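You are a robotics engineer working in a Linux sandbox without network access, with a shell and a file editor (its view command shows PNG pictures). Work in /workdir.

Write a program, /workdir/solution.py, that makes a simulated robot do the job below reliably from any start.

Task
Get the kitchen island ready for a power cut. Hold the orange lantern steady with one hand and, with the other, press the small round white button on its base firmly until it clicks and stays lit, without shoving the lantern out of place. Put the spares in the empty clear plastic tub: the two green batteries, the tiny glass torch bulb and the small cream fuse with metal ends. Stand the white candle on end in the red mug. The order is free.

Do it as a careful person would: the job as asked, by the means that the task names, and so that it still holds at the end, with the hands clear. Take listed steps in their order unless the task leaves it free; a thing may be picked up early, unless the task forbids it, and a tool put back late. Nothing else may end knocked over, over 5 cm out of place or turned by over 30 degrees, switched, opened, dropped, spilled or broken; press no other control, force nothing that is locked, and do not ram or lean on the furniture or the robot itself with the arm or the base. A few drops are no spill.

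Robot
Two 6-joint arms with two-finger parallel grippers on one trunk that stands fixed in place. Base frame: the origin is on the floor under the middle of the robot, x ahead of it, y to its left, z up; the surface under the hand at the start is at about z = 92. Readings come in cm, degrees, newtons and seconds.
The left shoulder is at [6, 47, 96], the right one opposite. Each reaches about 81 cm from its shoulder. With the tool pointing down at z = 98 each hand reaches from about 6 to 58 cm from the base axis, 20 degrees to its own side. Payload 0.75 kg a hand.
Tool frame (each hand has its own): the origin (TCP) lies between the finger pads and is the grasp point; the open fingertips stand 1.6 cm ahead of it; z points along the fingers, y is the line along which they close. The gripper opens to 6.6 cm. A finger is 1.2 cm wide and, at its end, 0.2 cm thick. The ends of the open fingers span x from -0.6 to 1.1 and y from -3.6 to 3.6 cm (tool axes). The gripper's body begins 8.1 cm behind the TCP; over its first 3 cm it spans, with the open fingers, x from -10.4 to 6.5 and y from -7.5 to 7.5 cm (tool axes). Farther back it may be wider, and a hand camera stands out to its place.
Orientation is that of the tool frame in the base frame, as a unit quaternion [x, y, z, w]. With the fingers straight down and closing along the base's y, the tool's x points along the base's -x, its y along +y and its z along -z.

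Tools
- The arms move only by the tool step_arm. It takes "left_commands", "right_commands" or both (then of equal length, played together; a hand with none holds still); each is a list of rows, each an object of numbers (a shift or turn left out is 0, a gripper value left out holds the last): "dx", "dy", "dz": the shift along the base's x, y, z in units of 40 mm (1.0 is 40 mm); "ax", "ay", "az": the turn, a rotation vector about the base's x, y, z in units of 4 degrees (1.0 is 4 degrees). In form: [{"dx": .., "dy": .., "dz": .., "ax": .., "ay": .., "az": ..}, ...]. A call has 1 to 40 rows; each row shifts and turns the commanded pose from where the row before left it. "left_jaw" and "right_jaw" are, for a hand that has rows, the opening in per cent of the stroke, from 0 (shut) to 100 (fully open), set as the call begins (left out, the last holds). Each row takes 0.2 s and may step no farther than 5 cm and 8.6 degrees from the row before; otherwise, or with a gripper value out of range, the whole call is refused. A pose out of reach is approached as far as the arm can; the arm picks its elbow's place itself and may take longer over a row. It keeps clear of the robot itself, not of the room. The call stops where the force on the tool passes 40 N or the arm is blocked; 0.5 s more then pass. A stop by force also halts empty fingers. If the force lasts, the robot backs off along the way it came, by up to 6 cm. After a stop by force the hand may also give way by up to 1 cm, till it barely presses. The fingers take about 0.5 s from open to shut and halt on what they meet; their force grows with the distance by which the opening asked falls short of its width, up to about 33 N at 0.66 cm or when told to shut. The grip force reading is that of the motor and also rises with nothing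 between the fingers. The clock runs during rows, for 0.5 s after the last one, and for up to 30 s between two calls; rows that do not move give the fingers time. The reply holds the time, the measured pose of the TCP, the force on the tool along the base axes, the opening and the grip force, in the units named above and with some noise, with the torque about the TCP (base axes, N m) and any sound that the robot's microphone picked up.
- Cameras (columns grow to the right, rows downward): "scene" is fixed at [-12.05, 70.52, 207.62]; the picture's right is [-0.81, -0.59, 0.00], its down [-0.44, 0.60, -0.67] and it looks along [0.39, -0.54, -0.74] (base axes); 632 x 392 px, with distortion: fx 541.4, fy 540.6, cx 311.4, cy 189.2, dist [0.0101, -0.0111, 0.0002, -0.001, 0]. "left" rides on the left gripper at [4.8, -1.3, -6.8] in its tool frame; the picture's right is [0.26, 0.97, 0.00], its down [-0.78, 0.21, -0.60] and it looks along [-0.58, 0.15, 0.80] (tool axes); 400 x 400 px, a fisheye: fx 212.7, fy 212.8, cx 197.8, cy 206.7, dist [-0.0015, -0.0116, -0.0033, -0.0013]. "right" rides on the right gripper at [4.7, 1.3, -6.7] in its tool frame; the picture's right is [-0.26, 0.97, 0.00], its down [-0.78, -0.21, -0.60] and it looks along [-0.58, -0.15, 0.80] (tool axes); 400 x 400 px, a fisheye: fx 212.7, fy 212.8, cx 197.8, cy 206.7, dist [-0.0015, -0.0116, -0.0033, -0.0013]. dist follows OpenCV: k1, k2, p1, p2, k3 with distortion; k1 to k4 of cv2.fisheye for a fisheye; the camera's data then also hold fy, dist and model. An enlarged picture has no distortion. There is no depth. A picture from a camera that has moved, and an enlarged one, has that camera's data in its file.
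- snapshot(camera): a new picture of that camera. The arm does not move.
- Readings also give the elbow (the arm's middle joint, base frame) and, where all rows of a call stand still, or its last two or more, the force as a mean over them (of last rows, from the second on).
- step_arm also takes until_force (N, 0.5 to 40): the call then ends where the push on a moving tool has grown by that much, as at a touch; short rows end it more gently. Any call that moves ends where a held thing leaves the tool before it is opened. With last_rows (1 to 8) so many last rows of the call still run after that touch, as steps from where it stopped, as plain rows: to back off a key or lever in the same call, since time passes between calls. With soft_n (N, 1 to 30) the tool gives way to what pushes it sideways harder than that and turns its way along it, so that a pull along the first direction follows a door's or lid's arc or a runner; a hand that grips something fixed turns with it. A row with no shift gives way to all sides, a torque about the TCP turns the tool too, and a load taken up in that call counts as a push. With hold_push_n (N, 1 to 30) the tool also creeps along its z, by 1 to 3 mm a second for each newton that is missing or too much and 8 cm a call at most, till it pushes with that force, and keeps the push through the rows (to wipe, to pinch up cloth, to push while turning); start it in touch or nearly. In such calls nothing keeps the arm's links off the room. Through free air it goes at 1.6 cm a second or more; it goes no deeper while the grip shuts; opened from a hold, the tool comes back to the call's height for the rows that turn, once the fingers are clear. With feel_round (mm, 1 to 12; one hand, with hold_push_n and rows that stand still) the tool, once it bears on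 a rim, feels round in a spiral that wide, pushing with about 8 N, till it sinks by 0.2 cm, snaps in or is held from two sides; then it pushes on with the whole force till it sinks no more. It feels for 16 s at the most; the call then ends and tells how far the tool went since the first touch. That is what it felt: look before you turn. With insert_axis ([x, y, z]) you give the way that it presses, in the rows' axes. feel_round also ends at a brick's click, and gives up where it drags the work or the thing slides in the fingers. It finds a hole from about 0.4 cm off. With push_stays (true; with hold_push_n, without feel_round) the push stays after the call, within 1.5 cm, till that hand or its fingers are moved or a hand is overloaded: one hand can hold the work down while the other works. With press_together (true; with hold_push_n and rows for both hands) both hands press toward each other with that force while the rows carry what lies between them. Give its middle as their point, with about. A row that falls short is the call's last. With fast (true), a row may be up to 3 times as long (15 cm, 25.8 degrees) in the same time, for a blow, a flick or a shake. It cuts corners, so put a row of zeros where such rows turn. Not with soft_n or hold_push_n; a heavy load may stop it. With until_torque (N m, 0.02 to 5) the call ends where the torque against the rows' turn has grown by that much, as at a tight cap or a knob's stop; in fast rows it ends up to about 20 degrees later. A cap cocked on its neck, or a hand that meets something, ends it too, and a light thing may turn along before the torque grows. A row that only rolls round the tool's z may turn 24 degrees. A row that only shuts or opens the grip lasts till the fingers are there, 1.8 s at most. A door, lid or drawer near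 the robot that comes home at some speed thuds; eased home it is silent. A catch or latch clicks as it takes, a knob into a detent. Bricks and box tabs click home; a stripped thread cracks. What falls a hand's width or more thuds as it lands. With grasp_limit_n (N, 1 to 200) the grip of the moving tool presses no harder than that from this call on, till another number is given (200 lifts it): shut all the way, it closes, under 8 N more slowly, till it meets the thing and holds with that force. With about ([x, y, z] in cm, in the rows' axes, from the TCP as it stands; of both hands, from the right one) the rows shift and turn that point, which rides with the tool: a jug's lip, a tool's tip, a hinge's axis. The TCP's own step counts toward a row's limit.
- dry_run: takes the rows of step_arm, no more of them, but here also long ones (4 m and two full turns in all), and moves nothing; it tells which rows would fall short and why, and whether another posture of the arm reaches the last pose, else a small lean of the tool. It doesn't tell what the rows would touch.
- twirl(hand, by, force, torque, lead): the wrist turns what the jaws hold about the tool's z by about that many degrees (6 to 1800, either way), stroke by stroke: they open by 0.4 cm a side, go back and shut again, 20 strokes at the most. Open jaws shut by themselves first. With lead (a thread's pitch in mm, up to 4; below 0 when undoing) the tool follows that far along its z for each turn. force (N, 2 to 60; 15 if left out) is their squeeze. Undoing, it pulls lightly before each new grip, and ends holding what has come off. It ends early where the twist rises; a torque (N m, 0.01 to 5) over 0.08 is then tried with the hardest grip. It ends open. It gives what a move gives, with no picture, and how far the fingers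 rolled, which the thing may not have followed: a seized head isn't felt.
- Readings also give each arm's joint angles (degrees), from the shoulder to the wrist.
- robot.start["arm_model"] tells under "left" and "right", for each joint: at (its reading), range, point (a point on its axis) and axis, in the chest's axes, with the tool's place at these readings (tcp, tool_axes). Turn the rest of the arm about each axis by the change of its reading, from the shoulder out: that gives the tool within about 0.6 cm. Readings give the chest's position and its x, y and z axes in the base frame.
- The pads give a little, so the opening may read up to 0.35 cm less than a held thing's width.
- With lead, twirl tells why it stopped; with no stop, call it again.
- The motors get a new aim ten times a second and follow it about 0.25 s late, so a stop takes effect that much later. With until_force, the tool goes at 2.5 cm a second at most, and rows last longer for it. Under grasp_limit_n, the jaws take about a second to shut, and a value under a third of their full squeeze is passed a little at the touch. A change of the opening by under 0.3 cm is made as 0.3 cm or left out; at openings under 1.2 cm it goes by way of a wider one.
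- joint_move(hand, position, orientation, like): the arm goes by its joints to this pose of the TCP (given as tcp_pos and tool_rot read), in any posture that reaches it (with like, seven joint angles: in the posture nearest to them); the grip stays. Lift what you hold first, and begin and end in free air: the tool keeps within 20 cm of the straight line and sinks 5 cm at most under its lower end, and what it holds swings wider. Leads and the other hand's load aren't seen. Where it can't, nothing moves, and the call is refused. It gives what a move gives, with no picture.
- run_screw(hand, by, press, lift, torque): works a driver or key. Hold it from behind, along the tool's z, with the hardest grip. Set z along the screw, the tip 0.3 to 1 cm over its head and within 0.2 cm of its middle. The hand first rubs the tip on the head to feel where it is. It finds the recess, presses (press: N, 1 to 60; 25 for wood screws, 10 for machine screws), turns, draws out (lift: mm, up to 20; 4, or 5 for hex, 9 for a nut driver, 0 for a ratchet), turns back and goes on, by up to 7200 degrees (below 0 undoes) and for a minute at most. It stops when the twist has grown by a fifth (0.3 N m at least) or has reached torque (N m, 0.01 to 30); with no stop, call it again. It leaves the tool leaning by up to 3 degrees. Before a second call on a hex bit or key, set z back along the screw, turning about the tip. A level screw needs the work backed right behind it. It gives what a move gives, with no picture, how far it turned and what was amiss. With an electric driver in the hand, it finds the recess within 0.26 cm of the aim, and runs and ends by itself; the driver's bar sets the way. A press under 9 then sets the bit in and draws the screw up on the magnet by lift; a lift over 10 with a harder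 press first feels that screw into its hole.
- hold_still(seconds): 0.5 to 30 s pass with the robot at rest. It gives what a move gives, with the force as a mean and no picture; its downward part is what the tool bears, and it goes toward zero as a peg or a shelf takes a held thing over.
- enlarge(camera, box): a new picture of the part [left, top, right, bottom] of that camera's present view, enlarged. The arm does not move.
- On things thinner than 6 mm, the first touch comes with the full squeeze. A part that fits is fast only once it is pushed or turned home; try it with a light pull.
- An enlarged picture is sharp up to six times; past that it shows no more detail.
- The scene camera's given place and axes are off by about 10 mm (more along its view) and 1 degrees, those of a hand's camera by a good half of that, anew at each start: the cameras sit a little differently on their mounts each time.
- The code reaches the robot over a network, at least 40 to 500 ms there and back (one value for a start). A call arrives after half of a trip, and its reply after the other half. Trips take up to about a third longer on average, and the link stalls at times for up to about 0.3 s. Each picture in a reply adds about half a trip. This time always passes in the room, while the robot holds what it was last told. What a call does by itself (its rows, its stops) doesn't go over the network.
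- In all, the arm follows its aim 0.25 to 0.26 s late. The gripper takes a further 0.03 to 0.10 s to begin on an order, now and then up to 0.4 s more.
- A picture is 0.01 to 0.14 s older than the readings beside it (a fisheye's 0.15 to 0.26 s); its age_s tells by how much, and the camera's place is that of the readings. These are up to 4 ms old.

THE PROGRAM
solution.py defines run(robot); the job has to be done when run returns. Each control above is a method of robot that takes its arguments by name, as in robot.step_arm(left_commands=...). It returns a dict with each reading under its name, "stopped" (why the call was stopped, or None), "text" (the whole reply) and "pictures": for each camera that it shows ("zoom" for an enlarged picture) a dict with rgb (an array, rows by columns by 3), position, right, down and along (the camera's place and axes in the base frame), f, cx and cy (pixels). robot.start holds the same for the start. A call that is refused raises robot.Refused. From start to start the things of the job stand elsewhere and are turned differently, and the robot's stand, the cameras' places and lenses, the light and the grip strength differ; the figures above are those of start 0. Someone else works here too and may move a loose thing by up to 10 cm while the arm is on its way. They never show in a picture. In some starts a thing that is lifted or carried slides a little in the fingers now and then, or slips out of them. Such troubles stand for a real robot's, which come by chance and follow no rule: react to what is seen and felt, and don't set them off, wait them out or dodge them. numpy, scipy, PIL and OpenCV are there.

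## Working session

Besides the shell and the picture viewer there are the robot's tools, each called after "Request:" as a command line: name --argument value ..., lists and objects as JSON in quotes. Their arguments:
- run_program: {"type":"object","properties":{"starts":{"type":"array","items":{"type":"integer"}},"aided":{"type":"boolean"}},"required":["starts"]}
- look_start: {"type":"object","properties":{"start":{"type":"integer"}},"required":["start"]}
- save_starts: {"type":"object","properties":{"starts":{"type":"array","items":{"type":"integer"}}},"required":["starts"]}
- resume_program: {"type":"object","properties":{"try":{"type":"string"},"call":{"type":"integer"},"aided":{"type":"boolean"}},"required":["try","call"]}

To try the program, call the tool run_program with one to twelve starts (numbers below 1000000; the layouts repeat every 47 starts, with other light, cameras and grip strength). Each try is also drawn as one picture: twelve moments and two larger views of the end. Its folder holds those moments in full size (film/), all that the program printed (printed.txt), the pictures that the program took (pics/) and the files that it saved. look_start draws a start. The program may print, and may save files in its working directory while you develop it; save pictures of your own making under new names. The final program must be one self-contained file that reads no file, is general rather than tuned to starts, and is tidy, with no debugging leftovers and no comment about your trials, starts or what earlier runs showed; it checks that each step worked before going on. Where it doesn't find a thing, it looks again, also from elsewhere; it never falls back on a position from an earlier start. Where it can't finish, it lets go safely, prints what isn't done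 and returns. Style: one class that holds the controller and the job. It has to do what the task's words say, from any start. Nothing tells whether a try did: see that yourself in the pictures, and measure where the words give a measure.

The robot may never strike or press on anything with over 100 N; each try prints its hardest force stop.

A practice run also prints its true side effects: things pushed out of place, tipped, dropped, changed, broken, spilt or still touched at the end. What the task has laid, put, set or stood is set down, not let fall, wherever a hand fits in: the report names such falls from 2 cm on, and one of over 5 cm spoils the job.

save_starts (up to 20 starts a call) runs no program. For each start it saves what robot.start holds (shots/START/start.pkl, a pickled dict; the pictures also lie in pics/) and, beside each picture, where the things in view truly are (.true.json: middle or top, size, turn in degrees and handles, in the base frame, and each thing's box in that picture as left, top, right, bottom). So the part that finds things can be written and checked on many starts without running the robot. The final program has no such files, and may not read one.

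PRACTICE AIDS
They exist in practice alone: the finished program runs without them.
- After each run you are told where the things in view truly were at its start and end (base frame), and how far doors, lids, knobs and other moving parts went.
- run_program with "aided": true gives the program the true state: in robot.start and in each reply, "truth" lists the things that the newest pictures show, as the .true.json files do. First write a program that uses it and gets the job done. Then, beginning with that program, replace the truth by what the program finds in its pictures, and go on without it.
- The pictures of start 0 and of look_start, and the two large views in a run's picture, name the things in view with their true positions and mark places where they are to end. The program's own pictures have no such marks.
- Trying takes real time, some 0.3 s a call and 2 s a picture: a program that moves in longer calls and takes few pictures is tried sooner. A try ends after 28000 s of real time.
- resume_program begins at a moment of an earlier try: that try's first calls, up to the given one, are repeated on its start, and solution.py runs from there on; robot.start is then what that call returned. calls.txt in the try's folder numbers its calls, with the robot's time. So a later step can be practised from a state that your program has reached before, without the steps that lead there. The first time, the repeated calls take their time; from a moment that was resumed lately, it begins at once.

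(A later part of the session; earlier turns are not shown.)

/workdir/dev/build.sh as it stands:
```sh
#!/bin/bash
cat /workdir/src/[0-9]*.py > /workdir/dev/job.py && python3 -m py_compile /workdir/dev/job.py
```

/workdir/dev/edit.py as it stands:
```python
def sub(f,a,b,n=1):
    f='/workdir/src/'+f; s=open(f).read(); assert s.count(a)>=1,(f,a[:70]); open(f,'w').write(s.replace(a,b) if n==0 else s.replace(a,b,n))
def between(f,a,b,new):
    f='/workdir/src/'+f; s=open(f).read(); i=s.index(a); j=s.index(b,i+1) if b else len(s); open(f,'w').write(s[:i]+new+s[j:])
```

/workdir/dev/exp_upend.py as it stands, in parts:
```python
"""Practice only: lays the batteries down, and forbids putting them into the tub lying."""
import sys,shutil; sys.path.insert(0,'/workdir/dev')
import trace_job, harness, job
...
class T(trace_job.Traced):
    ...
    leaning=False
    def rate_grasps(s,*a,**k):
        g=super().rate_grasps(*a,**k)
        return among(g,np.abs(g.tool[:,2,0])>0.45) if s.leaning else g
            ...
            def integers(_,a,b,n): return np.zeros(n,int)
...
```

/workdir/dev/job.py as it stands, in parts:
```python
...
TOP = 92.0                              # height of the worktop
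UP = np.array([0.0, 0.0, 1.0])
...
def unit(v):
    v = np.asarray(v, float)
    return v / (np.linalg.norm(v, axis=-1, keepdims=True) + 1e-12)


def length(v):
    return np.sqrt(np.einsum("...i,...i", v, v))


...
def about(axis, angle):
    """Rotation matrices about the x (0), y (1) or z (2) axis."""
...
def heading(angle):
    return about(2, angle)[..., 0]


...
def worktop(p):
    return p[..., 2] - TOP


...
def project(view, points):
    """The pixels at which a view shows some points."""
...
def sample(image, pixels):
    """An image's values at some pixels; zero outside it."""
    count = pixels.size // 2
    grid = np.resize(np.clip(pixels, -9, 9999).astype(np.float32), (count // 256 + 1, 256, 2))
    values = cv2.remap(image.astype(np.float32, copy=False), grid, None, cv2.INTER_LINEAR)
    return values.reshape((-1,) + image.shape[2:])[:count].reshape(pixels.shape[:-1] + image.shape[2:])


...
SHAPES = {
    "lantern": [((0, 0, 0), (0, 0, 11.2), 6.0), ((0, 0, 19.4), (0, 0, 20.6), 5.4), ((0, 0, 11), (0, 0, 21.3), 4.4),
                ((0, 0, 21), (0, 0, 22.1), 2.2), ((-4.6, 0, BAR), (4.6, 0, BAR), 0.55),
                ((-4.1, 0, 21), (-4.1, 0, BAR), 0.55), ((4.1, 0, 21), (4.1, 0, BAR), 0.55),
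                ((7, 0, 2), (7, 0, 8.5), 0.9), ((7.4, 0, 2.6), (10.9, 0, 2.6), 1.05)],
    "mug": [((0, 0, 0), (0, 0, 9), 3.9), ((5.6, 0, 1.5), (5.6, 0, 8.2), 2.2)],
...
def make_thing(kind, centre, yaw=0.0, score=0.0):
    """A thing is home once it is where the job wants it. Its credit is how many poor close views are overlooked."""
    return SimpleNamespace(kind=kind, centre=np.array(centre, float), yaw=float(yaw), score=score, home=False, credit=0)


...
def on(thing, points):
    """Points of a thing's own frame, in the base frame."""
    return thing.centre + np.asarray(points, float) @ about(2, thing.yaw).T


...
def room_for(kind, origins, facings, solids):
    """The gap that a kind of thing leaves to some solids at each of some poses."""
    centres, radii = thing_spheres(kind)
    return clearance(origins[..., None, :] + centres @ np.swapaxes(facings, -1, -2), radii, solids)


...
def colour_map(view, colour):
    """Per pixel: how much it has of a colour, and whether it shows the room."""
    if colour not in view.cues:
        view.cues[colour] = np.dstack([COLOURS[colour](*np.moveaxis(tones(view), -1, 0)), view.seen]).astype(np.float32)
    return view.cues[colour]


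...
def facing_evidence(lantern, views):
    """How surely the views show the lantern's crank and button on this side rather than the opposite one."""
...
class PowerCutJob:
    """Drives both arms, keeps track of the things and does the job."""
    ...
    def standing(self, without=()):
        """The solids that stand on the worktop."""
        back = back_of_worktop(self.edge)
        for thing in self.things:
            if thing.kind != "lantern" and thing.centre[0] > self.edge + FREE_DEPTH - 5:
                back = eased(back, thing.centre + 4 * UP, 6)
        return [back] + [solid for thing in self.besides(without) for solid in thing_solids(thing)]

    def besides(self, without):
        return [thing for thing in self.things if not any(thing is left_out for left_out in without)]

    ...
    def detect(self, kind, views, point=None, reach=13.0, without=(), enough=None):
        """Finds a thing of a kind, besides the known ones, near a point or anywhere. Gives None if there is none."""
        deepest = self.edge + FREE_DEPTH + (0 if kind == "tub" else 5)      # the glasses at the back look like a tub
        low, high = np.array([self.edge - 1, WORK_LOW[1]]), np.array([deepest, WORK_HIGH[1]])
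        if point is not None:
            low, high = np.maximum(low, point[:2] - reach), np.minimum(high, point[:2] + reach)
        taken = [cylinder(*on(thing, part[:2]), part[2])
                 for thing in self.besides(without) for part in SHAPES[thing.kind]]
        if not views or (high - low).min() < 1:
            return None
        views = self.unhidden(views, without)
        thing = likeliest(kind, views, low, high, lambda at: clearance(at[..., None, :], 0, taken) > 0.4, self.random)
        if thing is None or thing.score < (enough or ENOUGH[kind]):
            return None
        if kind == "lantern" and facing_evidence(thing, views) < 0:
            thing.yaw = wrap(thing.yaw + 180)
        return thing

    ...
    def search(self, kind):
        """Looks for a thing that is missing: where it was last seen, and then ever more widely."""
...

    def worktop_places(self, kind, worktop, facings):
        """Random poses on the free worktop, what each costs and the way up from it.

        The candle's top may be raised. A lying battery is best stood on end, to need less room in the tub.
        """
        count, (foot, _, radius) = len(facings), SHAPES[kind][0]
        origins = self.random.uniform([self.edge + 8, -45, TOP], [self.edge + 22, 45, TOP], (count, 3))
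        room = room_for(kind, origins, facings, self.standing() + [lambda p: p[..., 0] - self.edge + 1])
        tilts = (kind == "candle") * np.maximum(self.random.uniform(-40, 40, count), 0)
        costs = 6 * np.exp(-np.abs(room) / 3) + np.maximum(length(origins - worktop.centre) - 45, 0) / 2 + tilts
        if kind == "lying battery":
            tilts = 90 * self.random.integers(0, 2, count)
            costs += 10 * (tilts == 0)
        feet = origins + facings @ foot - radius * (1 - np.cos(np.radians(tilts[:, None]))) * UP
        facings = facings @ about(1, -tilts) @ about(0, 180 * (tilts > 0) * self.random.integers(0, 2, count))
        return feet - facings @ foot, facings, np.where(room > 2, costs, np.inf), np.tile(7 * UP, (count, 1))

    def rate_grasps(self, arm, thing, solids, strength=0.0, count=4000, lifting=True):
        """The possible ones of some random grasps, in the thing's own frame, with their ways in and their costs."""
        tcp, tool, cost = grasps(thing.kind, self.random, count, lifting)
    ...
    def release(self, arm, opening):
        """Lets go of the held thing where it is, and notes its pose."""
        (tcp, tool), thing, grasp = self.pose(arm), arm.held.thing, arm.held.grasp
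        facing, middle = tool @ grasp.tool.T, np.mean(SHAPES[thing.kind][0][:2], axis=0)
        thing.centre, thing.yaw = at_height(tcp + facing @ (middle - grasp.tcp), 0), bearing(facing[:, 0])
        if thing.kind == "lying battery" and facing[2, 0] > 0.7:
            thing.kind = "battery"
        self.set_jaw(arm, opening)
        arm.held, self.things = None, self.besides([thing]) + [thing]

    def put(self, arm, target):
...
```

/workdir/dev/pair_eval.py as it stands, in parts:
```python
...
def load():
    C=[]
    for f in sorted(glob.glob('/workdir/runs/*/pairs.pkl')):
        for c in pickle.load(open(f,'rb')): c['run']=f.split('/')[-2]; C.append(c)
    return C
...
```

```bash
cd /workdir; python3 - <<'E'
import pickle,numpy as np,cv2
ims=[]
for run,idx in (('046_start332',(158,160,161,180,181,183,184)),('046_start333',(58,59,61,62))):
    log=pickle.load(open(f'runs/{run}/log.pkl','rb'))
    for i in idx:
        p=log[i][2].get('pictures',{})
        if 'left' in p and log[i][0]=='snapshot': ims.append(cv2.resize(p['left']['rgb'][80:300,90:310],None,fx=1.8,fy=1.8,interpolation=cv2.INTER_CUBIC))
ims=(ims+[np.zeros_like(ims[0])]*6)[:6]
cv2.imwrite('/tmp/a.png',np.vstack([np.hstack(ims[:3]),np.hstack(ims[3:])])[...,::-1])
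E
sed -n 175,253p src/35_find.py
```

```text
    while len(found) < 6 and scores.max() > 0.1:
        best = scores.argmax()
        thing = settle(make_thing(kind, origins[best], yaws[best]), views, 0.7 * cell, random)
        scores[length(origins - origins[best]) < 1.5 * radius + 0.3 * extent] = 0
        rivals = turned(on(thing, [core]), thing.yaw + np.arange(0, 360, 7.5), 0.5 * cell)
        best = rivals[2].argmax()
        found += [thing, settle(make_thing(kind, rivals[0][best], rivals[1][best]), views, 0.3 * cell, random)]
    within = [thing for thing in found if np.all(np.abs(thing.centre[:2] - (low + high) / 2) < (high - low) / 2 + 1.5)]
    return max(within, key=lambda thing: thing.score, default=None)


def facing_evidence(lantern, views):
    """How surely the views show the lantern's crank and button on this side rather than the opposite one."""
    facings, evidence = about(2, lantern.yaw + np.array([0, 180])), np.zeros(2)
    for part in LOOKS["lantern"][-3:]:
        for view in views:
            fits, shown = contrast(view, part, np.array([lantern.centre] * 2), facings, 0.35)
            outward = facings @ unit(np.multiply(part[3], [1, 1, 0]))
            toward = unit(view.position - lantern.centre - facings @ part[3]) * outward
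            evidence += part[1] * (fits - 0.35 * shown) * ramp(toward.sum(1), 0.1, 0.3)
    return evidence[0] - evidence[1]


def hiding(view, things):
    """A view in which what some things cover counts as unseen."""
    seen = view.seen.copy()
    for thing in things:
        for start, end, radius in SHAPES[thing.kind]:
            ends = on(thing, [start, end])
            rims = np.vstack([ring(tip, ends[1] - ends[0], radius + 0.2) for tip in ends])
            if (unit(rims - view.position) @ view.axes[:, 2]).min() > 0:
                paint(seen, project(view, rims), 0)
    return SimpleNamespace(**{**vars(view), "seen": seen, "cues": {"tones": tones(view)}})


def wick_contrast(view, tip, outward):
    """How clearly a view shows a short, thin line that stands out from a candle's end."""
    across = unit(np.cross(outward, tip - view.position))
    along, aside = np.arange(-0.8, 2.4, 0.04)[:, None, None], np.linspace(-0.45, 0.45, 31)[:, None]
    tone = sample(tones(view), project(view, tip + along * outward + aside * across)) * [1, 2, 3]
    tone = cv2.blur(tone, (1, 7))
    left, right = tone[:, 3:-3] - tone[:, :-6], tone[:, 3:-3] - tone[:, 6:]
    ridge = np.maximum(length(left + right) - length(left - right), 0)
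    return max(np.max(ridge[first:first + 8].min(0) - ridge[first + 28:first + 42].mean(0)) for first in range(8, 36))


def candle_shift(view, later, grasp, random):
    """How the candle has turned and shifted in a grasp, by a view in the tool frame and one after a small move.

    Its wax is smooth and grey, and it stays still in the picture while the room moves.
    """
    foot, tip, radius = (np.array(part, float) for part in SHAPES["candle"][0])
    tone = blur(tones(view), 0.7)
    grey = ramp(length(tone[..., 1:]), 0.4, 0.2)
    smooth = ramp(np.sqrt(np.abs(cv2.cornerMinEigenVal(blur(np.exp(tone[..., 0]), 1.2), 5))), 0.007, 0.003)
    change = np.subtract(*(np.log(blur(each.rgb, 1).mean(2) + 25) for each in (view, later)))
    stirred = ramp(blur(np.abs(change - np.median(change[view.seen > 0])), 1.2), 0.04, 0.1)
    layers = np.dstack([tone, grey * (1 - stirred), grey * smooth - stirred, view.seen])

    def scores(changes, slack):
        tcps, tools = swivelled(grasp, changes)
        eyes = tcps + tools @ view.position
        points, outward, lengths = silhouette(foot, tip, radius, eyes, fine=4)
        across = points + np.multiply.outer([-0.6, -slack, slack, 0.6], outward) - tcps[:, None]
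        values = sample(layers, project(view, across @ tools))
        (deep, inner, outer, _), (calm, waxes, seen) = values[..., :3], np.moveaxis(values[..., 3:], -1, 0)
        edges = calm[0] * ramp(length(inner - outer) - length(inner - deep), 0, 0.2)
        fits = waxes[0] - 0.9 + seen[2] * (edges + 0.5 * seen[3] * (waxes[0] - waxes[3]))
        unlikely = 0.12 * ramp(np.abs(changes[:, 0]), 5, 10) + changes[:, 1:] ** 2 @ [0.04, 0.6, 0.6]
        through_hand = np.sum((foot - tcps) * tools[..., 2], axis=1) < -7
        return np.sum(fits * seen[0] * lengths / length(points - eyes[:, None]), axis=1) - unlikely - 9 * through_hand

    grid = np.array([[angle, slide, 0, 0] for angle in range(-178, 179, 4) for slide in (-2, -1, 0, 1)], float)
    fits = []
    for first in [np.zeros(4)] + [sector[scores(sector, 0.25).argmax()] for sector in np.split(grid, 9)]:
        change, score = climb(lambda c, slack: scores(first + c, slack) / 2, [6, 0.5, 0.12, 0.15], 0.22, 0.07, random)
        fits.append((score, first + change))
    angle, slide = max(fits, key=lambda fit: fit[0])[1][:2]
    return np.array([angle, max(slide, 0), 0, 0])       # its weight can only draw it out foot first
```

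View /tmp/a.png

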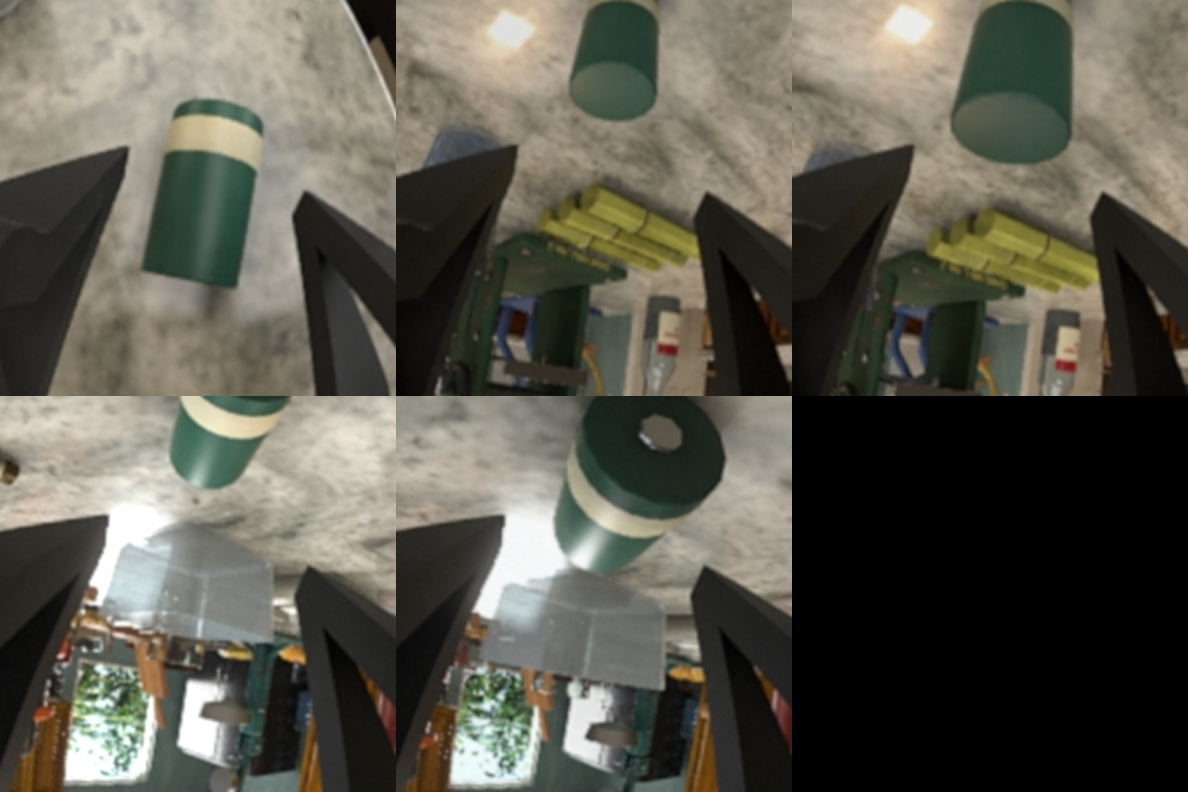

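```bash
cd /workdir; PYTHONPATH=dev python3 - <<'E'
from edit import sub, between
sub('35_find.py','''def hiding(view, things):''','''def band_evidence(battery, views):
    """How surely the views show a lying battery's cream band, which marks its top, at this end of its x axis."""
    axis, evidence = heading(battery.yaw), 0.0
    spots = on(battery, [[x, 0, 1.7] for x in (-2.1, -1.5, 1.5, 2.1)])
    for view in views:
        side = np.cross(axis, np.cross(unit(view.position - battery.centre), axis))
        green, seen = sample(colour_map(view, "green"), project(view, spots + 1.7 * unit(side))).T
        evidence += green @ [1, 1, -1, -1] * seen.min() * length(side)
    return evidence


def hiding(view, things):''')
sub('60_track.py','''        if kind == "lantern" and facing_evidence(thing, views) < 0:
''','''        evidence = {"lantern": facing_evidence, "lying battery": band_evidence}.get(kind)
        if evidence and evidence(thing, views) < 0:
''')
sub('70_carry.py','''        arm.held, self.things = None, self.besides([thing]) + [thing]
''','''        arm.held, thing.credit, self.things = None, 0, self.besides([thing]) + [thing]
''')
E
bash dev/build.sh; awk 'length>120' dev/job.py; grep -n "def sample" -A10 dev/job.py; cp dev/exp_upend.py solution.py
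```

```text
335:def sample(image, pixels):
336-    """An image's values at some pixels; zero outside it."""
337-    count = pixels.size // 2
338-    grid = np.resize(np.clip(pixels, -9, 9999).astype(np.float32), (count // 256 + 1, 256, 2))
339-    values = cv2.remap(image.astype(np.float32, copy=False), grid, None, cv2.INTER_LINEAR)
340-    return values.reshape((-1,) + image.shape[2:])[:count].reshape(pixels.shape[:-1] + image.shape[2:])
341-
342-
343-def blur(image, sigma):
344-    return cv2.GaussianBlur(image.astype(np.float32, copy=False), (0, 0), sigma)
345-
```

Request:
run_program --starts '[332,335,336,337]' --aided true

```text
start 332: the program ran to its end; ended at 419 s after 193 calls; force stops 0; side effects: none; picture: runs/047_start332/film.png
truly, at the start (base frame, cm): wind-up lantern middle [55.7, -4.0, 105.4], turned 176.0 degrees; torch battery middle [45.4, 40.9, 95.0], turned -134.0 degrees; food tub middle [54.9, 15.6, 95.5], turned -31.0 degrees; torch battery middle [50.8, 31.3, 95.0], turned 123.0 degrees; torch bulb middle [40.9, 15.1, 92.6], turned 180.0 degrees; cartridge fuse middle [36.3, 19.5, 92.7], turned -25.0 degrees; household candle middle [43.5, -20.3, 93.0], turned 71.0 degrees; red mug middle [49.7, -31.7, 96.5], turned 167.0 degrees; lantern crank middle [46.8, -3.3, 95.5], turned to 0.0 degrees (shut 0.0, open 360.0)
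truly, at the end (base frame, cm): wind-up lantern middle [55.7, -4.0, 105.4], turned 176.0 degrees; lantern switch middle [56.2, 2.3, 96.5], slid to -0.0 (shut 0.0, open 0.4); torch battery middle [58.3, 14.2, 95.4], turned -11.0 degrees; food tub middle [55.1, 15.5, 95.5], turned -31.0 degrees; torch battery middle [54.2, 15.6, 95.4], turned 111.0 degrees; torch bulb middle [40.9, 15.1, 92.6], turned 180.0 degrees; cartridge fuse middle [36.3, 19.5, 92.7], turned -25.0 degrees; household candle middle [43.5, -20.3, 93.0], turned 71.0 degrees; red mug middle [49.7, -31.7, 96.5], turned 167.0 degrees
truly, parts that move: lantern crank turns from 0 (shut) to 360 (open) degrees: 0 at the start, 0 to 0 on the way, 0 at the end; lantern switch slides from 0 (shut) to 4 (open) mm: -0 at the start, -0 to -0 on the way, -0 at the end; island bowl cupboard right drawer slides from 0 (shut) to 300 (open) mm: 0 at the start, 0 to 0 on the way, 0 at the end; island gadget cupboard right drawer slides from 0 (shut) to 300 (open) mm: 0 at the start, 0 to 0 on the way, 0 at the end; island gadget cupboard left drawer slides from 0 (shut) to 300 (open) mm: 0 at the start, 0 to 0 on the way, 0 at the end; island bowl cupboard left drawer slides from 0 (shut) to 300 (open) mm: 0 at the start, 0 to 0 on the way, 0 at the end

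start 335: the program ran to its end; ended at 381 s after 225 calls; force stops 0; side effects: none; picture: runs/047_start335/film.png
truly, at the start (base frame, cm): wind-up lantern middle [64.3, -9.8, 105.4], turned -77.0 degrees; torch battery middle [48.2, 37.2, 95.0], turned -35.0 degrees; food tub middle [66.2, 15.0, 95.5], turned -98.0 degrees; torch battery middle [58.4, 25.6, 95.0], turned 72.0 degrees; torch bulb middle [53.5, 13.8, 92.6], turned -117.0 degrees; cartridge fuse middle [55.4, 20.6, 92.7], turned 92.0 degrees; household candle middle [52.1, -10.1, 93.0], turned -174.0 degrees; red mug middle [61.6, -42.6, 96.5], turned -76.0 degrees
truly, at the end (base frame, cm): wind-up lantern middle [64.3, -9.8, 105.4], turned -77.0 degrees; lantern switch middle [58.1, -11.2, 96.5], slid to -0.0 (shut 0.0, open 0.4); torch battery middle [63.4, 18.0, 95.4], turned 115.0 degrees; food tub middle [66.0, 15.4, 95.5], turned -101.0 degrees; torch battery middle [67.2, 16.1, 95.4], turned 39.0 degrees; torch bulb middle [53.5, 13.8, 92.6], turned -117.0 degrees; cartridge fuse middle [55.4, 20.6, 92.7], turned 92.0 degrees; household candle middle [52.1, -10.1, 93.0], turned -174.0 degrees; red mug middle [61.6, -42.6, 96.5], turned -76.0 degrees
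truly, parts that move: lantern switch slides from 0 (shut) to 4 (open) mm: -0 at the start, -0 to -0 on the way, -0 at the end; island bowl cupboard right drawer slides from 0 (shut) to 300 (open) mm: 0 at the start, 0 to 0 on the way, 0 at the end; lantern crank turns from 0 (shut) to 360 (open) degrees: 0 at the start, 0 to 0 on the way, 0 at the end; island gadget cupboard right drawer slides from 0 (shut) to 300 (open) mm: 0 at the start, 0 to 0 on the way, 0 at the end; island gadget cupboard left drawer slides from 0 (shut) to 300 (open) mm: 0 at the start, 0 to 0 on the way, 0 at the end; island bowl cupboard left drawer slides from 0 (shut) to 300 (open) mm: 0 at the start, 0 to 0 on the way, 0 at the end

start 336: the program ran to its end; ended at 458 s after 228 calls; force stops 0; side effects: none; picture: runs/047_start336/film.png
truly, at the start (base frame, cm): wind-up lantern middle [61.2, 9.0, 105.4], turned 178.0 degrees; lantern switch middle [61.4, 15.3, 96.5], slid to -0.0 (shut 0.0, open 0.4); torch battery middle [42.7, 43.4, 95.0], turned -31.0 degrees; food tub middle [55.0, 33.9, 95.5], turned -169.0 degrees; torch battery middle [62.0, 55.8, 95.0], turned 142.0 degrees; torch bulb middle [50.9, 23.9, 92.6], turned 26.0 degrees; cartridge fuse middle [52.7, 44.2, 92.7], turned -69.0 degrees; household candle middle [46.1, -9.7, 93.0], turned 22.0 degrees; red mug middle [59.5, -22.9, 96.5], turned 102.0 degrees; lantern crank middle [52.3, 9.3, 95.5], turned to 0.0 degrees (shut 0.0, open 360.0)
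truly, at the end (base frame, cm): wind-up lantern middle [61.2, 9.0, 105.4], turned 178.0 degrees; lantern switch middle [61.4, 15.3, 96.5], slid to -0.0 (shut 0.0, open 0.4); torch battery middle [53.6, 32.5, 95.4], turned -76.0 degrees; food tub middle [55.2, 33.9, 95.5], turned -169.0 degrees; torch battery middle [57.7, 35.2, 95.4], turned -64.0 degrees; torch bulb middle [50.9, 23.9, 92.6], turned 26.0 degrees; cartridge fuse middle [52.7, 44.2, 92.7], turned -69.0 degrees; household candle middle [46.1, -9.7, 93.0], turned 22.0 degrees; red mug middle [59.5, -22.9, 96.5], turned 102.0 degrees
truly, parts that move: lantern switch slides from 0 (shut) to 4 (open) mm: -0 at the start, -0 to -0 on the way, -0 at the end; lantern crank turns from 0 (shut) to 360 (open) degrees: 0 at the start, 0 to 0 on the way, 0 at the end; island bowl cupboard right drawer slides from 0 (shut) to 300 (open) mm: 0 at the start, 0 to 0 on the way, 0 at the end; island gadget cupboard left drawer slides from 0 (shut) to 300 (open) mm: 0 at the start, 0 to 0 on the way, 0 at the end; island gadget cupboard right drawer slides from 0 (shut) to 300 (open) mm: 0 at the start, 0 to 0 on the way, 0 at the end

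start 337: the program ran to its end; ended at 455 s after 267 calls; force stops 0; side effects: none; picture: runs/047_start337/film.png
truly, at the start (base frame, cm): wind-up lantern middle [54.9, -1.0, 105.4], turned 3.0 degrees; lantern switch middle [55.2, -7.3, 96.5], slid to -0.0 (shut 0.0, open 0.4); torch battery middle [49.9, 42.7, 95.0], turned -66.0 degrees; food tub middle [50.8, 26.7, 95.5], turned 107.0 degrees; torch battery middle [64.7, 34.6, 95.0], turned -62.0 degrees; torch bulb middle [41.1, 14.8, 92.6], turned 75.0 degrees; cartridge fuse middle [51.5, 15.4, 92.7], turned 1.0 degrees; household candle middle [49.5, -25.9, 93.0], turned 16.0 degrees; red mug middle [61.8, -34.1, 96.5], turned 53.0 degrees
truly, at the end (base frame, cm): wind-up lantern middle [54.9, -1.0, 105.4], turned 3.0 degrees; lantern switch middle [55.2, -7.3, 96.5], slid to -0.0 (shut 0.0, open 0.4); torch battery middle [49.4, 45.3, 93.7], turned -6.0 degrees; food tub middle [50.8, 26.7, 95.5], turned 107.0 degrees; torch battery middle [50.8, 26.6, 95.4], turned -74.0 degrees; torch bulb middle [41.1, 14.8, 92.6], turned 75.0 degrees; cartridge fuse middle [51.5, 15.4, 92.7], turned 1.0 degrees; household candle middle [49.5, -25.9, 93.0], turned 16.0 degrees; red mug middle [61.8, -34.1, 96.5], turned 53.0 degrees; juice glass middle [72.0, 40.0, 96.8], turned 90.0 degrees; sugar cane stick middle [69.2, 58.0, 93.4], turned -176.0 degrees; sugar cane stick middle [72.8, 58.0, 93.4], turned -4.0 degrees; island bowl cupboard right drawer middle [56.8, 30.4, 76.8], slid to 0.0 (shut 0.0, open 30.0); sugar cane stick middle [76.8, 58.0, 93.4], turned -4.0 degrees; coconut piece middle [73.7, 24.7, 93.1], turned 105.0 degrees; prep dish middle [76.0, 22.0, 93.2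], turned 90.0 degrees
truly, parts that move: lantern switch slides from 0 (shut) to 4 (open) mm: -0 at the start, -0 to -0 on the way, -0 at the end; island bowl cupboard right drawer slides from 0 (shut) to 300 (open) mm: 0 at the start, 0 to 0 on the way, 0 at the end; lantern crank turns from 0 (shut) to 360 (open) degrees: 0 at the start, 0 to 0 on the way, 0 at the end; island gadget cupboard right drawer slides from 0 (shut) to 300 (open) mm: 0 at the start, 0 to 0 on the way, 0 at the end; island gadget cupboard left drawer slides from 0 (shut) to 300 (open) mm: 0 at the start, 0 to 0 on the way, 0 at the end; island bowl cupboard left drawer slides from 0 (shut) to 300 (open) mm: 0 at the start, 0 to 0 on the way, 0 at the end
```

```bash
cd /workdir; cp dev/final_v1.py solution.py; for n in 332 335 336 337; do echo == $n; grep -E "SETBACK|toppled|RESULT|ABORT|Error|confirm battery" runs/047_start$n/log.txt | cut -c1-130 | awk '!/confirm/ || ++c%2==0'; done
```

```text
== 332
  35     86s   confirm battery(45.0,40.7,0.0,15) -> battery(44.9,40.7,0.0,15) 0.75 reg err(-0.5,-0.2,149) z3.0 t0
  49    114s toppled True
  77    177s SETBACK the battery has to be gripped anew
  85    195s    confirm battery(50.5,31.2,0.0,150) -> battery(50.5,31.1,0.0,150) 0.30 reg err(-0.3,-0.2,27) z3.0 t0
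 112    246s RESULT True
 120    266s   confirm battery(43.1,46.0,0.0,-81) -> battery(43.0,46.1,0.0,-81) 0.76 reg err(-0.5,-0.1,146) z3.0 t0
 134    293s toppled True
 162    356s SETBACK the battery has to be gripped anew
 170    372s    confirm battery(43.3,38.1,0.0,-108) -> battery(43.2,38.1,0.0,-108) 0.61 reg err(-0.5,-0.1,-152) z3.0 t0
 193    418s RESULT True
== 335
  37     69s   confirm battery(48.3,37.4,0.0,0) -> battery(48.3,37.3,0.0,0) 0.48 reg err(0.1,0.1,35) z3.0 t0
  52     92s toppled True
  83    148s SETBACK the battery has to be gripped anew
  91    163s    confirm battery(58.8,25.8,0.0,0) -> battery(59.0,26.0,0.0,0) 0.70 reg err(0.6,0.4,-72) z3.0 t0
 106    184s SETBACK the battery does not come to rest at the right height
 130    218s RESULT True
 135    227s SETBACK the battery does not show where it was
 144    244s   confirm battery(50.9,38.2,0.0,0) -> battery(50.8,38.2,0.0,0) 0.73 reg err(0.1,0.3,-173) z3.0 t0
 161    273s toppled True
 190    325s SETBACK the battery has to be gripped anew
 196    337s    confirm battery(51.4,42.8,0.0,-26) -> battery(51.2,42.9,0.0,-26) 0.64 reg err(0.2,0.3,133) z3.0 t0
 225    381s RESULT True
== 336
  33     75s SETBACK the battery does not show where it was
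  38     90s   confirm battery(62.9,55.8,0.0,0) -> battery(62.9,55.8,0.0,0) 0.34 reg err(0.9,-0.0,-142) z3.0 t0
  56    118s toppled True
 112    245s SETBACK the battery has to be gripped anew
 118    263s    confirm battery(47.3,47.9,0.0,0) -> battery(47.4,48.0,0.0,0) 0.63 reg err(0.6,0.2,22) z3.0 t0
 143    302s RESULT True
 148    318s   confirm battery(44.7,15.6,0.0,175) -> battery(44.7,15.7,0.0,175) 0.45 reg err(0.5,0.0,-13) z3.0 t0
 168    346s toppled True
 196    397s SETBACK the battery has to be gripped anew
 202    418s    confirm battery(45.8,42.0,0.0,68) -> battery(45.6,42.2,0.0,68) 0.65 reg err(0.6,0.0,147) z3.0 t0
 228    458s RESULT True
== 337
  36     74s   confirm battery(49.6,42.7,0.0,0) -> battery(49.6,42.8,0.0,0) 0.44 reg err(-0.3,0.1,66) z3.0 t0
  55    102s toppled True
  83    151s SETBACK the battery has to be gripped anew
  92    168s    confirm battery(65.2,34.8,0.0,8) -> battery(65.2,34.8,0.0,8) 0.28 reg err(0.5,0.2,70) z3.0 t0
 125    218s RESULT True
 148    254s toppled True
 168    290s SETBACK the lying battery has slipped out of the left hand
 194    333s SETBACK the battery has to be gripped anew
 210    364s SETBACK the lying battery has slipped out of the left hand
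 239    410s SETBACK the battery has to be gripped anew
 267    455s SETBACK the battery has to be gripped anew
 267    455s RESULT False
```

```bash
cd /workdir; awk '$1>=148' runs/047_start337/log.txt | grep -vE "plan right|tub inf|recover|deliver|check_del" | cut -c1-160 | head -60
```

```text
 148    254s toppled True
 155    267s detect battery ('battery(48.3,43.9,0.0,0)', 0.33, 'err(-1.7,3.1,-11) z1.7 t90')
 155    267s detect lying battery ('lying battery(49.7,41.0,0.0,-78)', 0.76, 'err(-0.3,0.2,-89) z1.7 t90')
 157    269s  pick lying battery .
 157    269s   plan left 965 grasps -> worktop 18.2 at [57.61 44.77  0.  ] z [ 0.02 -0.01 -1.  ] roll 0.02
 157    269s   take left lying battery *
 158    275s    jaw left 5.2 -> 5.24 F 0.1 tip [27.03 47.04 27.04] z [ 0.34 -0.   -0.94] q [  0. -34.  94.  -0. 101.   0.]
 160    278s    confirm lying battery(49.7,41.0,0.0,-78) -> lying battery(49.8,40.9,0.0,-78) 0.77 reg err(-0.2,0.1,-89) z1.7 t90
 162    280s    confirm lying battery(49.8,40.9,0.0,-78) -> lying battery(49.8,40.8,0.0,-79) 0.69 reg err(-0.2,0.0,-90) z1.7 t90
 164    284s    jaw left 0 -> 3.21 F 33.4 tip [49.92 40.77  0.51] z [ 0.03 -0.01 -1.  ] q [-8. 18. 88.  0. 72. 71.]
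   STOPPED 166 stopped in row 5 (left hand): the held thing left the tool; the commanded pose is now the measured one
 168    290s    jaw left 5.2 -> 5.24 F 0.0 tip [49.55 40.94  6.99] z [ 0.01 -0.01 -1.  ] q [-8. 16. 79. -0. 85. 71.]
 168    290s SETBACK the lying battery has slipped out of the left hand
 175    301s  detect battery None
 175    301s  detect lying battery ('lying battery(49.9,41.0,0.0,-79)', 0.79, 'err(-0.4,0.2,90) z1.7 t90')
 175    301s  pick lying battery .
 175    301s   plan left 935 grasps -> worktop 18.2 at [56.93 44.18  0.  ] z [ 0.01 -0.01 -1.  ] roll 0.01
 175    301s   take left lying battery *
 177    309s    confirm lying battery(49.9,41.0,0.0,-79) -> lying battery(50.0,40.9,0.0,-79) 0.75 reg err(-0.3,0.1,90) z1.7 t90
 179    311s    confirm lying battery(50.0,40.9,0.0,-79) -> lying battery(50.0,40.9,0.0,-79) 0.71 reg err(-0.3,0.1,90) z1.7 t90
 181    314s    jaw left 0 -> 3.23 F 33.1 tip [50.07 40.77  0.52] z [ 0.01 -0.01 -1.  ] q [-8. 19. 87.  0. 74. 70.]
 183    318s  put left tub
 183    318s  put left worktop
 183    318s   plan left 1 grasps -> worktop 13.2 at [48.79 44.79  0.  ] z [ 0.01 -0.01 -1.  ] roll 0.01
 190    327s   lowered [ 0.03 -0.11 -0.02] width 3.23
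 190    327s   release left 4.4
 191    329s    jaw left 4.4 -> 4.42 F 0.0 tip [48.87 44.68  0.45] z [ 0.02 -0.01 -1.  ] q [-3. 16. 92. -0. 71. 84.]
 194    333s SETBACK the battery has to be gripped anew
 197    339s  pick lying battery .
 197    339s   plan left 1093 grasps -> worktop 15.0 at [60.7  43.18  3.  ] z [ 0.75 -0.22 -0.62] roll -0.01
 197    339s   take left lying battery *
 198    345s    jaw left 5.2 -> 5.24 F 0.0 tip [26.95 47.04 27.14] z [ 0.35  0.02 -0.94] q [ -1. -35.  94.   2. 100.  -1.]
 200    349s    confirm lying battery(48.8,44.7,0.0,-87) -> lying battery(49.1,45.2,0.0,-87) 0.77 reg err(-0.3,0.4,90) z1.7 t90
 203    353s    confirm lying battery(49.1,45.2,0.0,-87) -> lying battery(49.1,45.1,0.0,-87) 0.77 reg err(-0.3,0.3,90) z1.7 t90
 206    357s    jaw left 0 -> 3.23 F 32.8 tip [49.05 45.89  0.53] z [-0.02  0.62 -0.78] q [ -18.   24.   87.   35.   84. -120.]
   STOPPED 208 stopped in row 5 (left hand): the held thing left the tool; the commanded pose is now the measured one
 210    364s    jaw left 5.2 -> 5.17 F 0.1 tip [48.9  43.67  7.17] z [-0.03  0.62 -0.78] q [ -21.   22.   78.   35.   96. -115.]
 210    364s SETBACK the lying battery has slipped out of the left hand
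 217    374s  detect battery None
 217    374s  detect lying battery ('lying battery(48.8,44.3,0.0,-87)', 0.77, 'err(-0.2,0.2,89) z1.7 t90')
 217    374s  pick lying battery .
 217    374s   plan left 1062 grasps -> worktop 18.7 at [56.93 41.42  0.  ] z [ 0.13 -0.53 -0.83] roll 0.01
 217    374s   take left lying battery *
 219    383s    confirm lying battery(48.8,44.3,0.0,-87) -> lying battery(48.7,44.3,0.0,-87) 0.72 reg err(-0.3,0.2,89) z1.7 t90
 222    386s    confirm lying battery(48.7,44.3,0.0,-87) -> lying battery(48.7,44.3,0.0,-87) 0.73 reg err(-0.3,0.2,89) z1.7 t90
 227    393s    jaw left 0 -> 3.23 F 32.5 tip [48.93 43.65  0.61] z [ 0.03 -0.54 -0.84] q [ 12.  19.  94. -34.  75. -70.]
 229    396s  put left tub
 229    396s  put left worktop
 229    396s   plan left 1 grasps -> worktop 13.9 at [49.88 44.39  0.  ] z [-0.04 -0.55 -0.83] roll 0.01
 236    406s   lowered [ 0.13 -0.18  0.06] width 3.23
 236    406s   release left 4.4
 237    407s    jaw left 4.4 -> 4.44 F 0.1 tip [49.94 43.55  0.71] z [-0.04 -0.55 -0.84] q [ 11.  24.  86. -33.  81. -68.]
 239    410s SETBACK the battery has to be gripped anew
 242    416s  pick lying battery .
 242    416s   plan left 1052 grasps -> worktop 18.6 at [56.15 41.88  0.  ] z [ 0.01  0.   -1.  ] roll -0.01
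 242    416s   take left lying battery *
 243    422s    jaw left 5.2 -> 5.24 F 0.1 tip [26.93 46.99 27.14] z [ 0.34 -0.01 -0.94] q [  1. -34.  93.  -1. 101.   2.]
 245    426s    confirm lying battery(50.0,44.2,0.0,-93) -> lying battery(49.5,43.9,0.0,-93) 0.80 reg err(-0.3,-0.2,-91) z1.7 t90
 250    431s    confirm lying battery(49.5,43.9,0.0,-93) -> lying battery(49.5,43.9,0.0,-93) 0.80 reg err(-0.3,-0.2,-91) z1.7 t90
 255    438s    jaw left 0 -> 3.26 F 32.5 tip [49.42 43.82  0.57] z [ 0.    0.01 -1.  ] q [ -4.  18.  89.   0.  73. -91.]
```

```bash
cd /workdir; PYTHONPATH=dev python3 - <<'E'
from edit import sub, between
f='70_carry.py'
between(f,'    def worktop_places(','    def rate_grasps(','''    def worktop_places(self, kind, worktop, facings):
        """Random poses on the free worktop, what each costs and the way up from it.

        The candle's top may be raised. A lying battery is best stood on end, to need less room in the tub.
        """
        count, (foot, top, radius) = len(facings), SHAPES[kind][0]
        origins = self.random.uniform([self.edge + 8, -45, TOP], [self.edge + 22, 45, TOP], (count, 3))
        room = room_for(kind, origins, facings, self.standing() + [lambda p: p[..., 0] - self.edge + 1])
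        tilts = (kind == "candle") * np.maximum(self.random.uniform(-40, 40, count), 0)
        costs = 6 * np.exp(-np.abs(room) / 3) + np.maximum(length(origins - worktop.centre) - 45, 0) / 2 + tilts
        if kind == "lying battery":
            tilts = 90 * self.random.integers(-1, 2, count)
            costs += 12 * (tilts == 0) + 4 * (tilts < 0)
        tilted, middle = about(1, -tilts), np.add(foot, top) / 2
        origins += facings @ middle + np.outer(top[0] * np.abs(tilted[:, 2, 0]) - radius * (1 - tilted[:, 2, 2]), UP)
        facings = facings @ tilted @ about(0, 180 * (tilts != 0) * self.random.integers(0, 2, count))
        return origins - facings @ middle, facings, np.where(room > 2, costs, np.inf), np.tile(7 * UP, (count, 1))

''')
sub(f,'''and facing[2, 0] > 0.7:''','''and abs(facing[2, 0]) > 0.7:''')
E
bash dev/build.sh; awk 'length>120' dev/job.py; python3 - <<'E'
import sys; sys.path.insert(0,'/workdir/dev')
from job import *
s=PowerCutJob.__new__(PowerCutJob); s.random=np.random.default_rng(0); s.edge=30; s.things=[]
for kind in ('candle','lying battery','battery','fuse'):
    o,f,c,b=s.worktop_places(kind,make_thing('worktop',[6,47,96]),about(2,s.random.uniform(0,360,2000)))
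    a,e,r=SHAPES[kind][0]; ax=f@unit(np.subtract(e,a)); low=np.minimum((o+f@a)[:,2],(o+f@e)[:,2])-r*np.sqrt(np.maximum(1-ax[:,2]**2,0))-TOP
    print(kind,low.min().round(3),low.max().round(3),np.unique(ax[:,2].round(1)))
E
cp dev/exp_upend.py solution.py
```

```text
candle -0.0 0.0 [0.  0.1 0.2 0.3 0.4 0.5 0.6]
lying battery -0.0 0.0 [-1.  0.  1.]
battery -0.0 -0.0 [1.]
fuse 0.0 0.0 [0.]
```

Request:
run_program --starts '[337,338]' --aided true

```text
start 337: the program ran to its end; ended at 375 s after 204 calls; force stops 0; side effects: none; picture: runs/048_start337/film.png
truly, at the start (base frame, cm): wind-up lantern middle [54.9, -1.0, 105.4], turned 3.0 degrees; lantern switch middle [55.2, -7.3, 96.5], slid to -0.0 (shut 0.0, open 0.4); torch battery middle [49.9, 42.7, 95.0], turned -66.0 degrees; food tub middle [50.8, 26.7, 95.5], turned 107.0 degrees; torch battery middle [64.7, 34.6, 95.0], turned -62.0 degrees; torch bulb middle [41.1, 14.8, 92.6], turned 75.0 degrees; cartridge fuse middle [51.5, 15.4, 92.7], turned 1.0 degrees; household candle middle [49.5, -25.9, 93.0], turned 16.0 degrees; red mug middle [61.8, -34.1, 96.5], turned 53.0 degrees
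truly, at the end (base frame, cm): wind-up lantern middle [54.9, -1.0, 105.4], turned 3.0 degrees; lantern switch middle [55.2, -7.3, 96.5], slid to -0.0 (shut 0.0, open 0.4); torch battery middle [47.5, 26.6, 95.4], turned -87.0 degrees; food tub middle [50.9, 26.6, 95.5], turned 107.0 degrees; torch battery middle [51.4, 26.8, 95.4], turned -67.0 degrees; torch bulb middle [41.1, 14.8, 92.6], turned 75.0 degrees; cartridge fuse middle [51.5, 15.4, 92.7], turned 1.0 degrees; household candle middle [49.5, -25.9, 93.0], turned 16.0 degrees; red mug middle [61.8, -34.1, 96.5], turned 53.0 degrees
truly, parts that move: lantern switch slides from 0 (shut) to 4 (open) mm: -0 at the start, -0 to -0 on the way, -0 at the end; island bowl cupboard right drawer slides from 0 (shut) to 300 (open) mm: 0 at the start, 0 to 0 on the way, 0 at the end; lantern crank turns from 0 (shut) to 360 (open) degrees: 0 at the start, 0 to 0 on the way, 0 at the end; island gadget cupboard right drawer slides from 0 (shut) to 300 (open) mm: 0 at the start, 0 to 0 on the way, 0 at the end; island gadget cupboard left drawer slides from 0 (shut) to 300 (open) mm: 0 at the start, 0 to 0 on the way, 0 at the end

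start 338: the program ran to its end; ended at 361 s after 196 calls; force stops 0; side effects: none; picture: runs/048_start338/film.png
truly, at the start (base frame, cm): wind-up lantern middle [57.8, -8.6, 105.4], turned 4.0 degrees; lantern switch middle [58.2, -14.9, 96.5], slid to -0.0 (shut 0.0, open 0.4); torch battery middle [56.4, 30.4, 95.0], turned 172.0 degrees; food tub middle [62.9, 18.5, 95.5], turned -1.0 degrees; torch battery middle [52.5, 42.9, 95.0], turned -72.0 degrees; torch bulb middle [52.1, 25.0, 92.6], turned 25.0 degrees; cartridge fuse middle [42.5, 34.1, 92.7], turned 49.0 degrees; household candle middle [46.7, -6.8, 93.0], turned -177.0 degrees; red mug middle [44.4, -31.7, 96.5], turned -165.0 degrees
truly, at the end (base frame, cm): wind-up lantern middle [57.8, -8.6, 105.4], turned 4.0 degrees; lantern switch middle [58.2, -14.9, 96.5], slid to -0.0 (shut 0.0, open 0.4); torch battery middle [64.8, 18.8, 95.4], turned 166.0 degrees; food tub middle [62.9, 18.5, 95.5], turned -2.0 degrees; torch battery middle [61.0, 20.0, 95.4], turned 8.0 degrees; torch bulb middle [52.1, 25.0, 92.6], turned 25.0 degrees; cartridge fuse middle [42.5, 34.1, 92.7], turned 49.0 degrees; household candle middle [46.7, -6.8, 93.0], turned -177.0 degrees; red mug middle [44.4, -31.7, 96.5], turned -165.0 degrees
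truly, parts that move: lantern switch slides from 0 (shut) to 4 (open) mm: -0 at the start, -0 to -0 on the way, -0 at the end; island bowl cupboard right drawer slides from 0 (shut) to 300 (open) mm: 0 at the start, 0 to 0 on the way, 0 at the end; lantern crank turns from 0 (shut) to 360 (open) degrees: 0 at the start, 0 to 0 on the way, 0 at the end; island gadget cupboard right drawer slides from 0 (shut) to 300 (open) mm: 0 at the start, 0 to 0 on the way, 0 at the end; island gadget cupboard left drawer slides from 0 (shut) to 300 (open) mm: 0 at the start, 0 to 0 on the way, 0 at the end; island bowl cupboard left drawer slides from 0 (shut) to 300 (open) mm: 0 at the start, 0 to 0 on the way, 0 at the end
```

```bash
cd /workdir; cp dev/final_v1.py solution.py; for n in 337 338; do echo == $n; grep -E "SETBACK|toppled|RESULT|ABORT|Error|confirm battery" runs/048_start$n/log.txt | cut -c1-130 | awk '!/confirm/ || ++c%2==0'; done
```

```text
== 337
  36     74s   confirm battery(49.9,42.8,0.0,15) -> battery(49.7,42.8,0.0,15) 0.36 reg err(-0.2,0.1,81) z3.0 t0
  53    104s toppled True
  82    164s SETBACK the battery has to be gripped anew
  90    182s    confirm battery(65.5,34.8,0.0,98) -> battery(65.6,34.9,0.0,98) 0.27 reg err(0.9,0.3,160) z3.0 t0
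 115    223s RESULT True
 122    235s   confirm battery(50.6,42.8,0.0,-169) -> battery(50.6,42.8,0.0,-169) 0.44 reg err(-0.3,-0.1,-123) z3.0 t0
 136    259s toppled True
 170    319s SETBACK the battery has to be gripped anew
 178    334s    confirm battery(50.4,44.2,0.0,135) -> battery(50.4,44.2,0.0,135) 0.37 reg err(-0.2,0.0,165) z3.0 t0
 204    374s RESULT True
== 338
  32     75s   confirm battery(52.9,42.8,0.0,0) -> battery(52.8,42.7,0.0,0) 0.59 reg err(0.3,-0.2,72) z3.0 t0
  47     99s toppled True
  67    137s SETBACK the lying battery has slipped out of the left hand
  80    163s    confirm battery(57.1,30.4,0.0,15) -> battery(57.0,30.2,0.0,15) 0.41 UNREG err(0.6,-0.2,-157) z3.0 t0
 110    209s RESULT True
 134    250s toppled True
 165    306s SETBACK the battery has to be gripped anew
 173    322s    confirm battery(49.9,44.2,0.0,150) -> battery(49.9,44.0,0.0,150) 0.64 reg err(0.3,-0.2,48) z3.0 t0
 196    361s RESULT True
```

```bash
cd /workdir; cat > dev/batt_err.py <<'E'
import re,glob,sys,numpy as np
rows=[]
for f in sorted(glob.glob('/workdir/runs/*/log.txt')):
    if int(f.split('/')[-2][:3])<int(sys.argv[1]): continue
    L=open(f).read().splitlines(); others=[]; cases=[]; last=None
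    for i,l in enumerate(L):
        m=re.search(r'confirm ([a-z ]+)\(([-\d.]+),([-\d.]+).* (\d\.\d\d) (reg|UNREG) err\(([-\d.]+),([-\d.]+),.*t(\d+)',l)
        if m:
            e=np.array([float(m[6]),float(m[7])])
            if m[1] in('fuse','bulb','tub','lying battery'): others.append(e)
            last=(e,float(m[4]),m[5],float(m[2])) if m[1]=='battery' and m[8]=='0' else None
        m=re.search(r'jaw \w+ 0 -> ([\d.]+)',l)
        if m and last: cases.append(last+(float(m[1]),any('slipped' in x for x in L[i:i+5]))); last=None
    if others:
        for e,sc,reg,x,w,slip in cases: rows.append((np.hypot(*(e-np.median(others,0))),sc,w,slip,x,f.split('/')[-2]))
a=np.array([r[:5] for r in rows],float); print(len(a),'err pct',np.percentile(a[:,0],[50,80,90,95,99]).round(2),'score pct',np.percentile(a[:,1],[1,5,20,50]).round(2),'slips',a[:,3].sum())
print('slip errs',a[a[:,3]>0,0].round(2))
for r in sorted(rows)[::-1][:12]: print(np.round(r[:5],2),r[5])
E
python3 dev/batt_err.py 20
```

```text
258 err pct [0.36 0.51 0.6  0.67 1.39] score pct [0.28 0.31 0.41 0.54] slips 3.0
slip errs [0.57 0.38 0.18]
[ 4.13  0.1   0.    0.   36.1 ] 046_start333
[ 1.55  0.3   2.98  0.   65.4 ] 030_start243
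[ 1.45  0.27  2.97  0.   65.5 ] 048_start337
[ 1.33  0.44  3.06  0.   48.5 ] 025_start113
[ 0.83  0.31  3.26  0.   61.9 ] 024_start55
[ 0.81  0.73  3.23  0.   48.3 ] 027_start194
[ 0.8   0.28  3.15  0.   65.2 ] 047_start337
[ 0.78  0.31  3.26  0.   46.6 ] 024_start49
[ 0.76  0.65  3.26  0.   45.3 ] 020_start25
[ 0.73  0.56  3.26  0.   44.8 ] 025_start113
[ 0.73  0.4   3.28  0.   45.2 ] 026_start165
[ 0.68  0.53  3.28  0.   61.6 ] 029_start217
```

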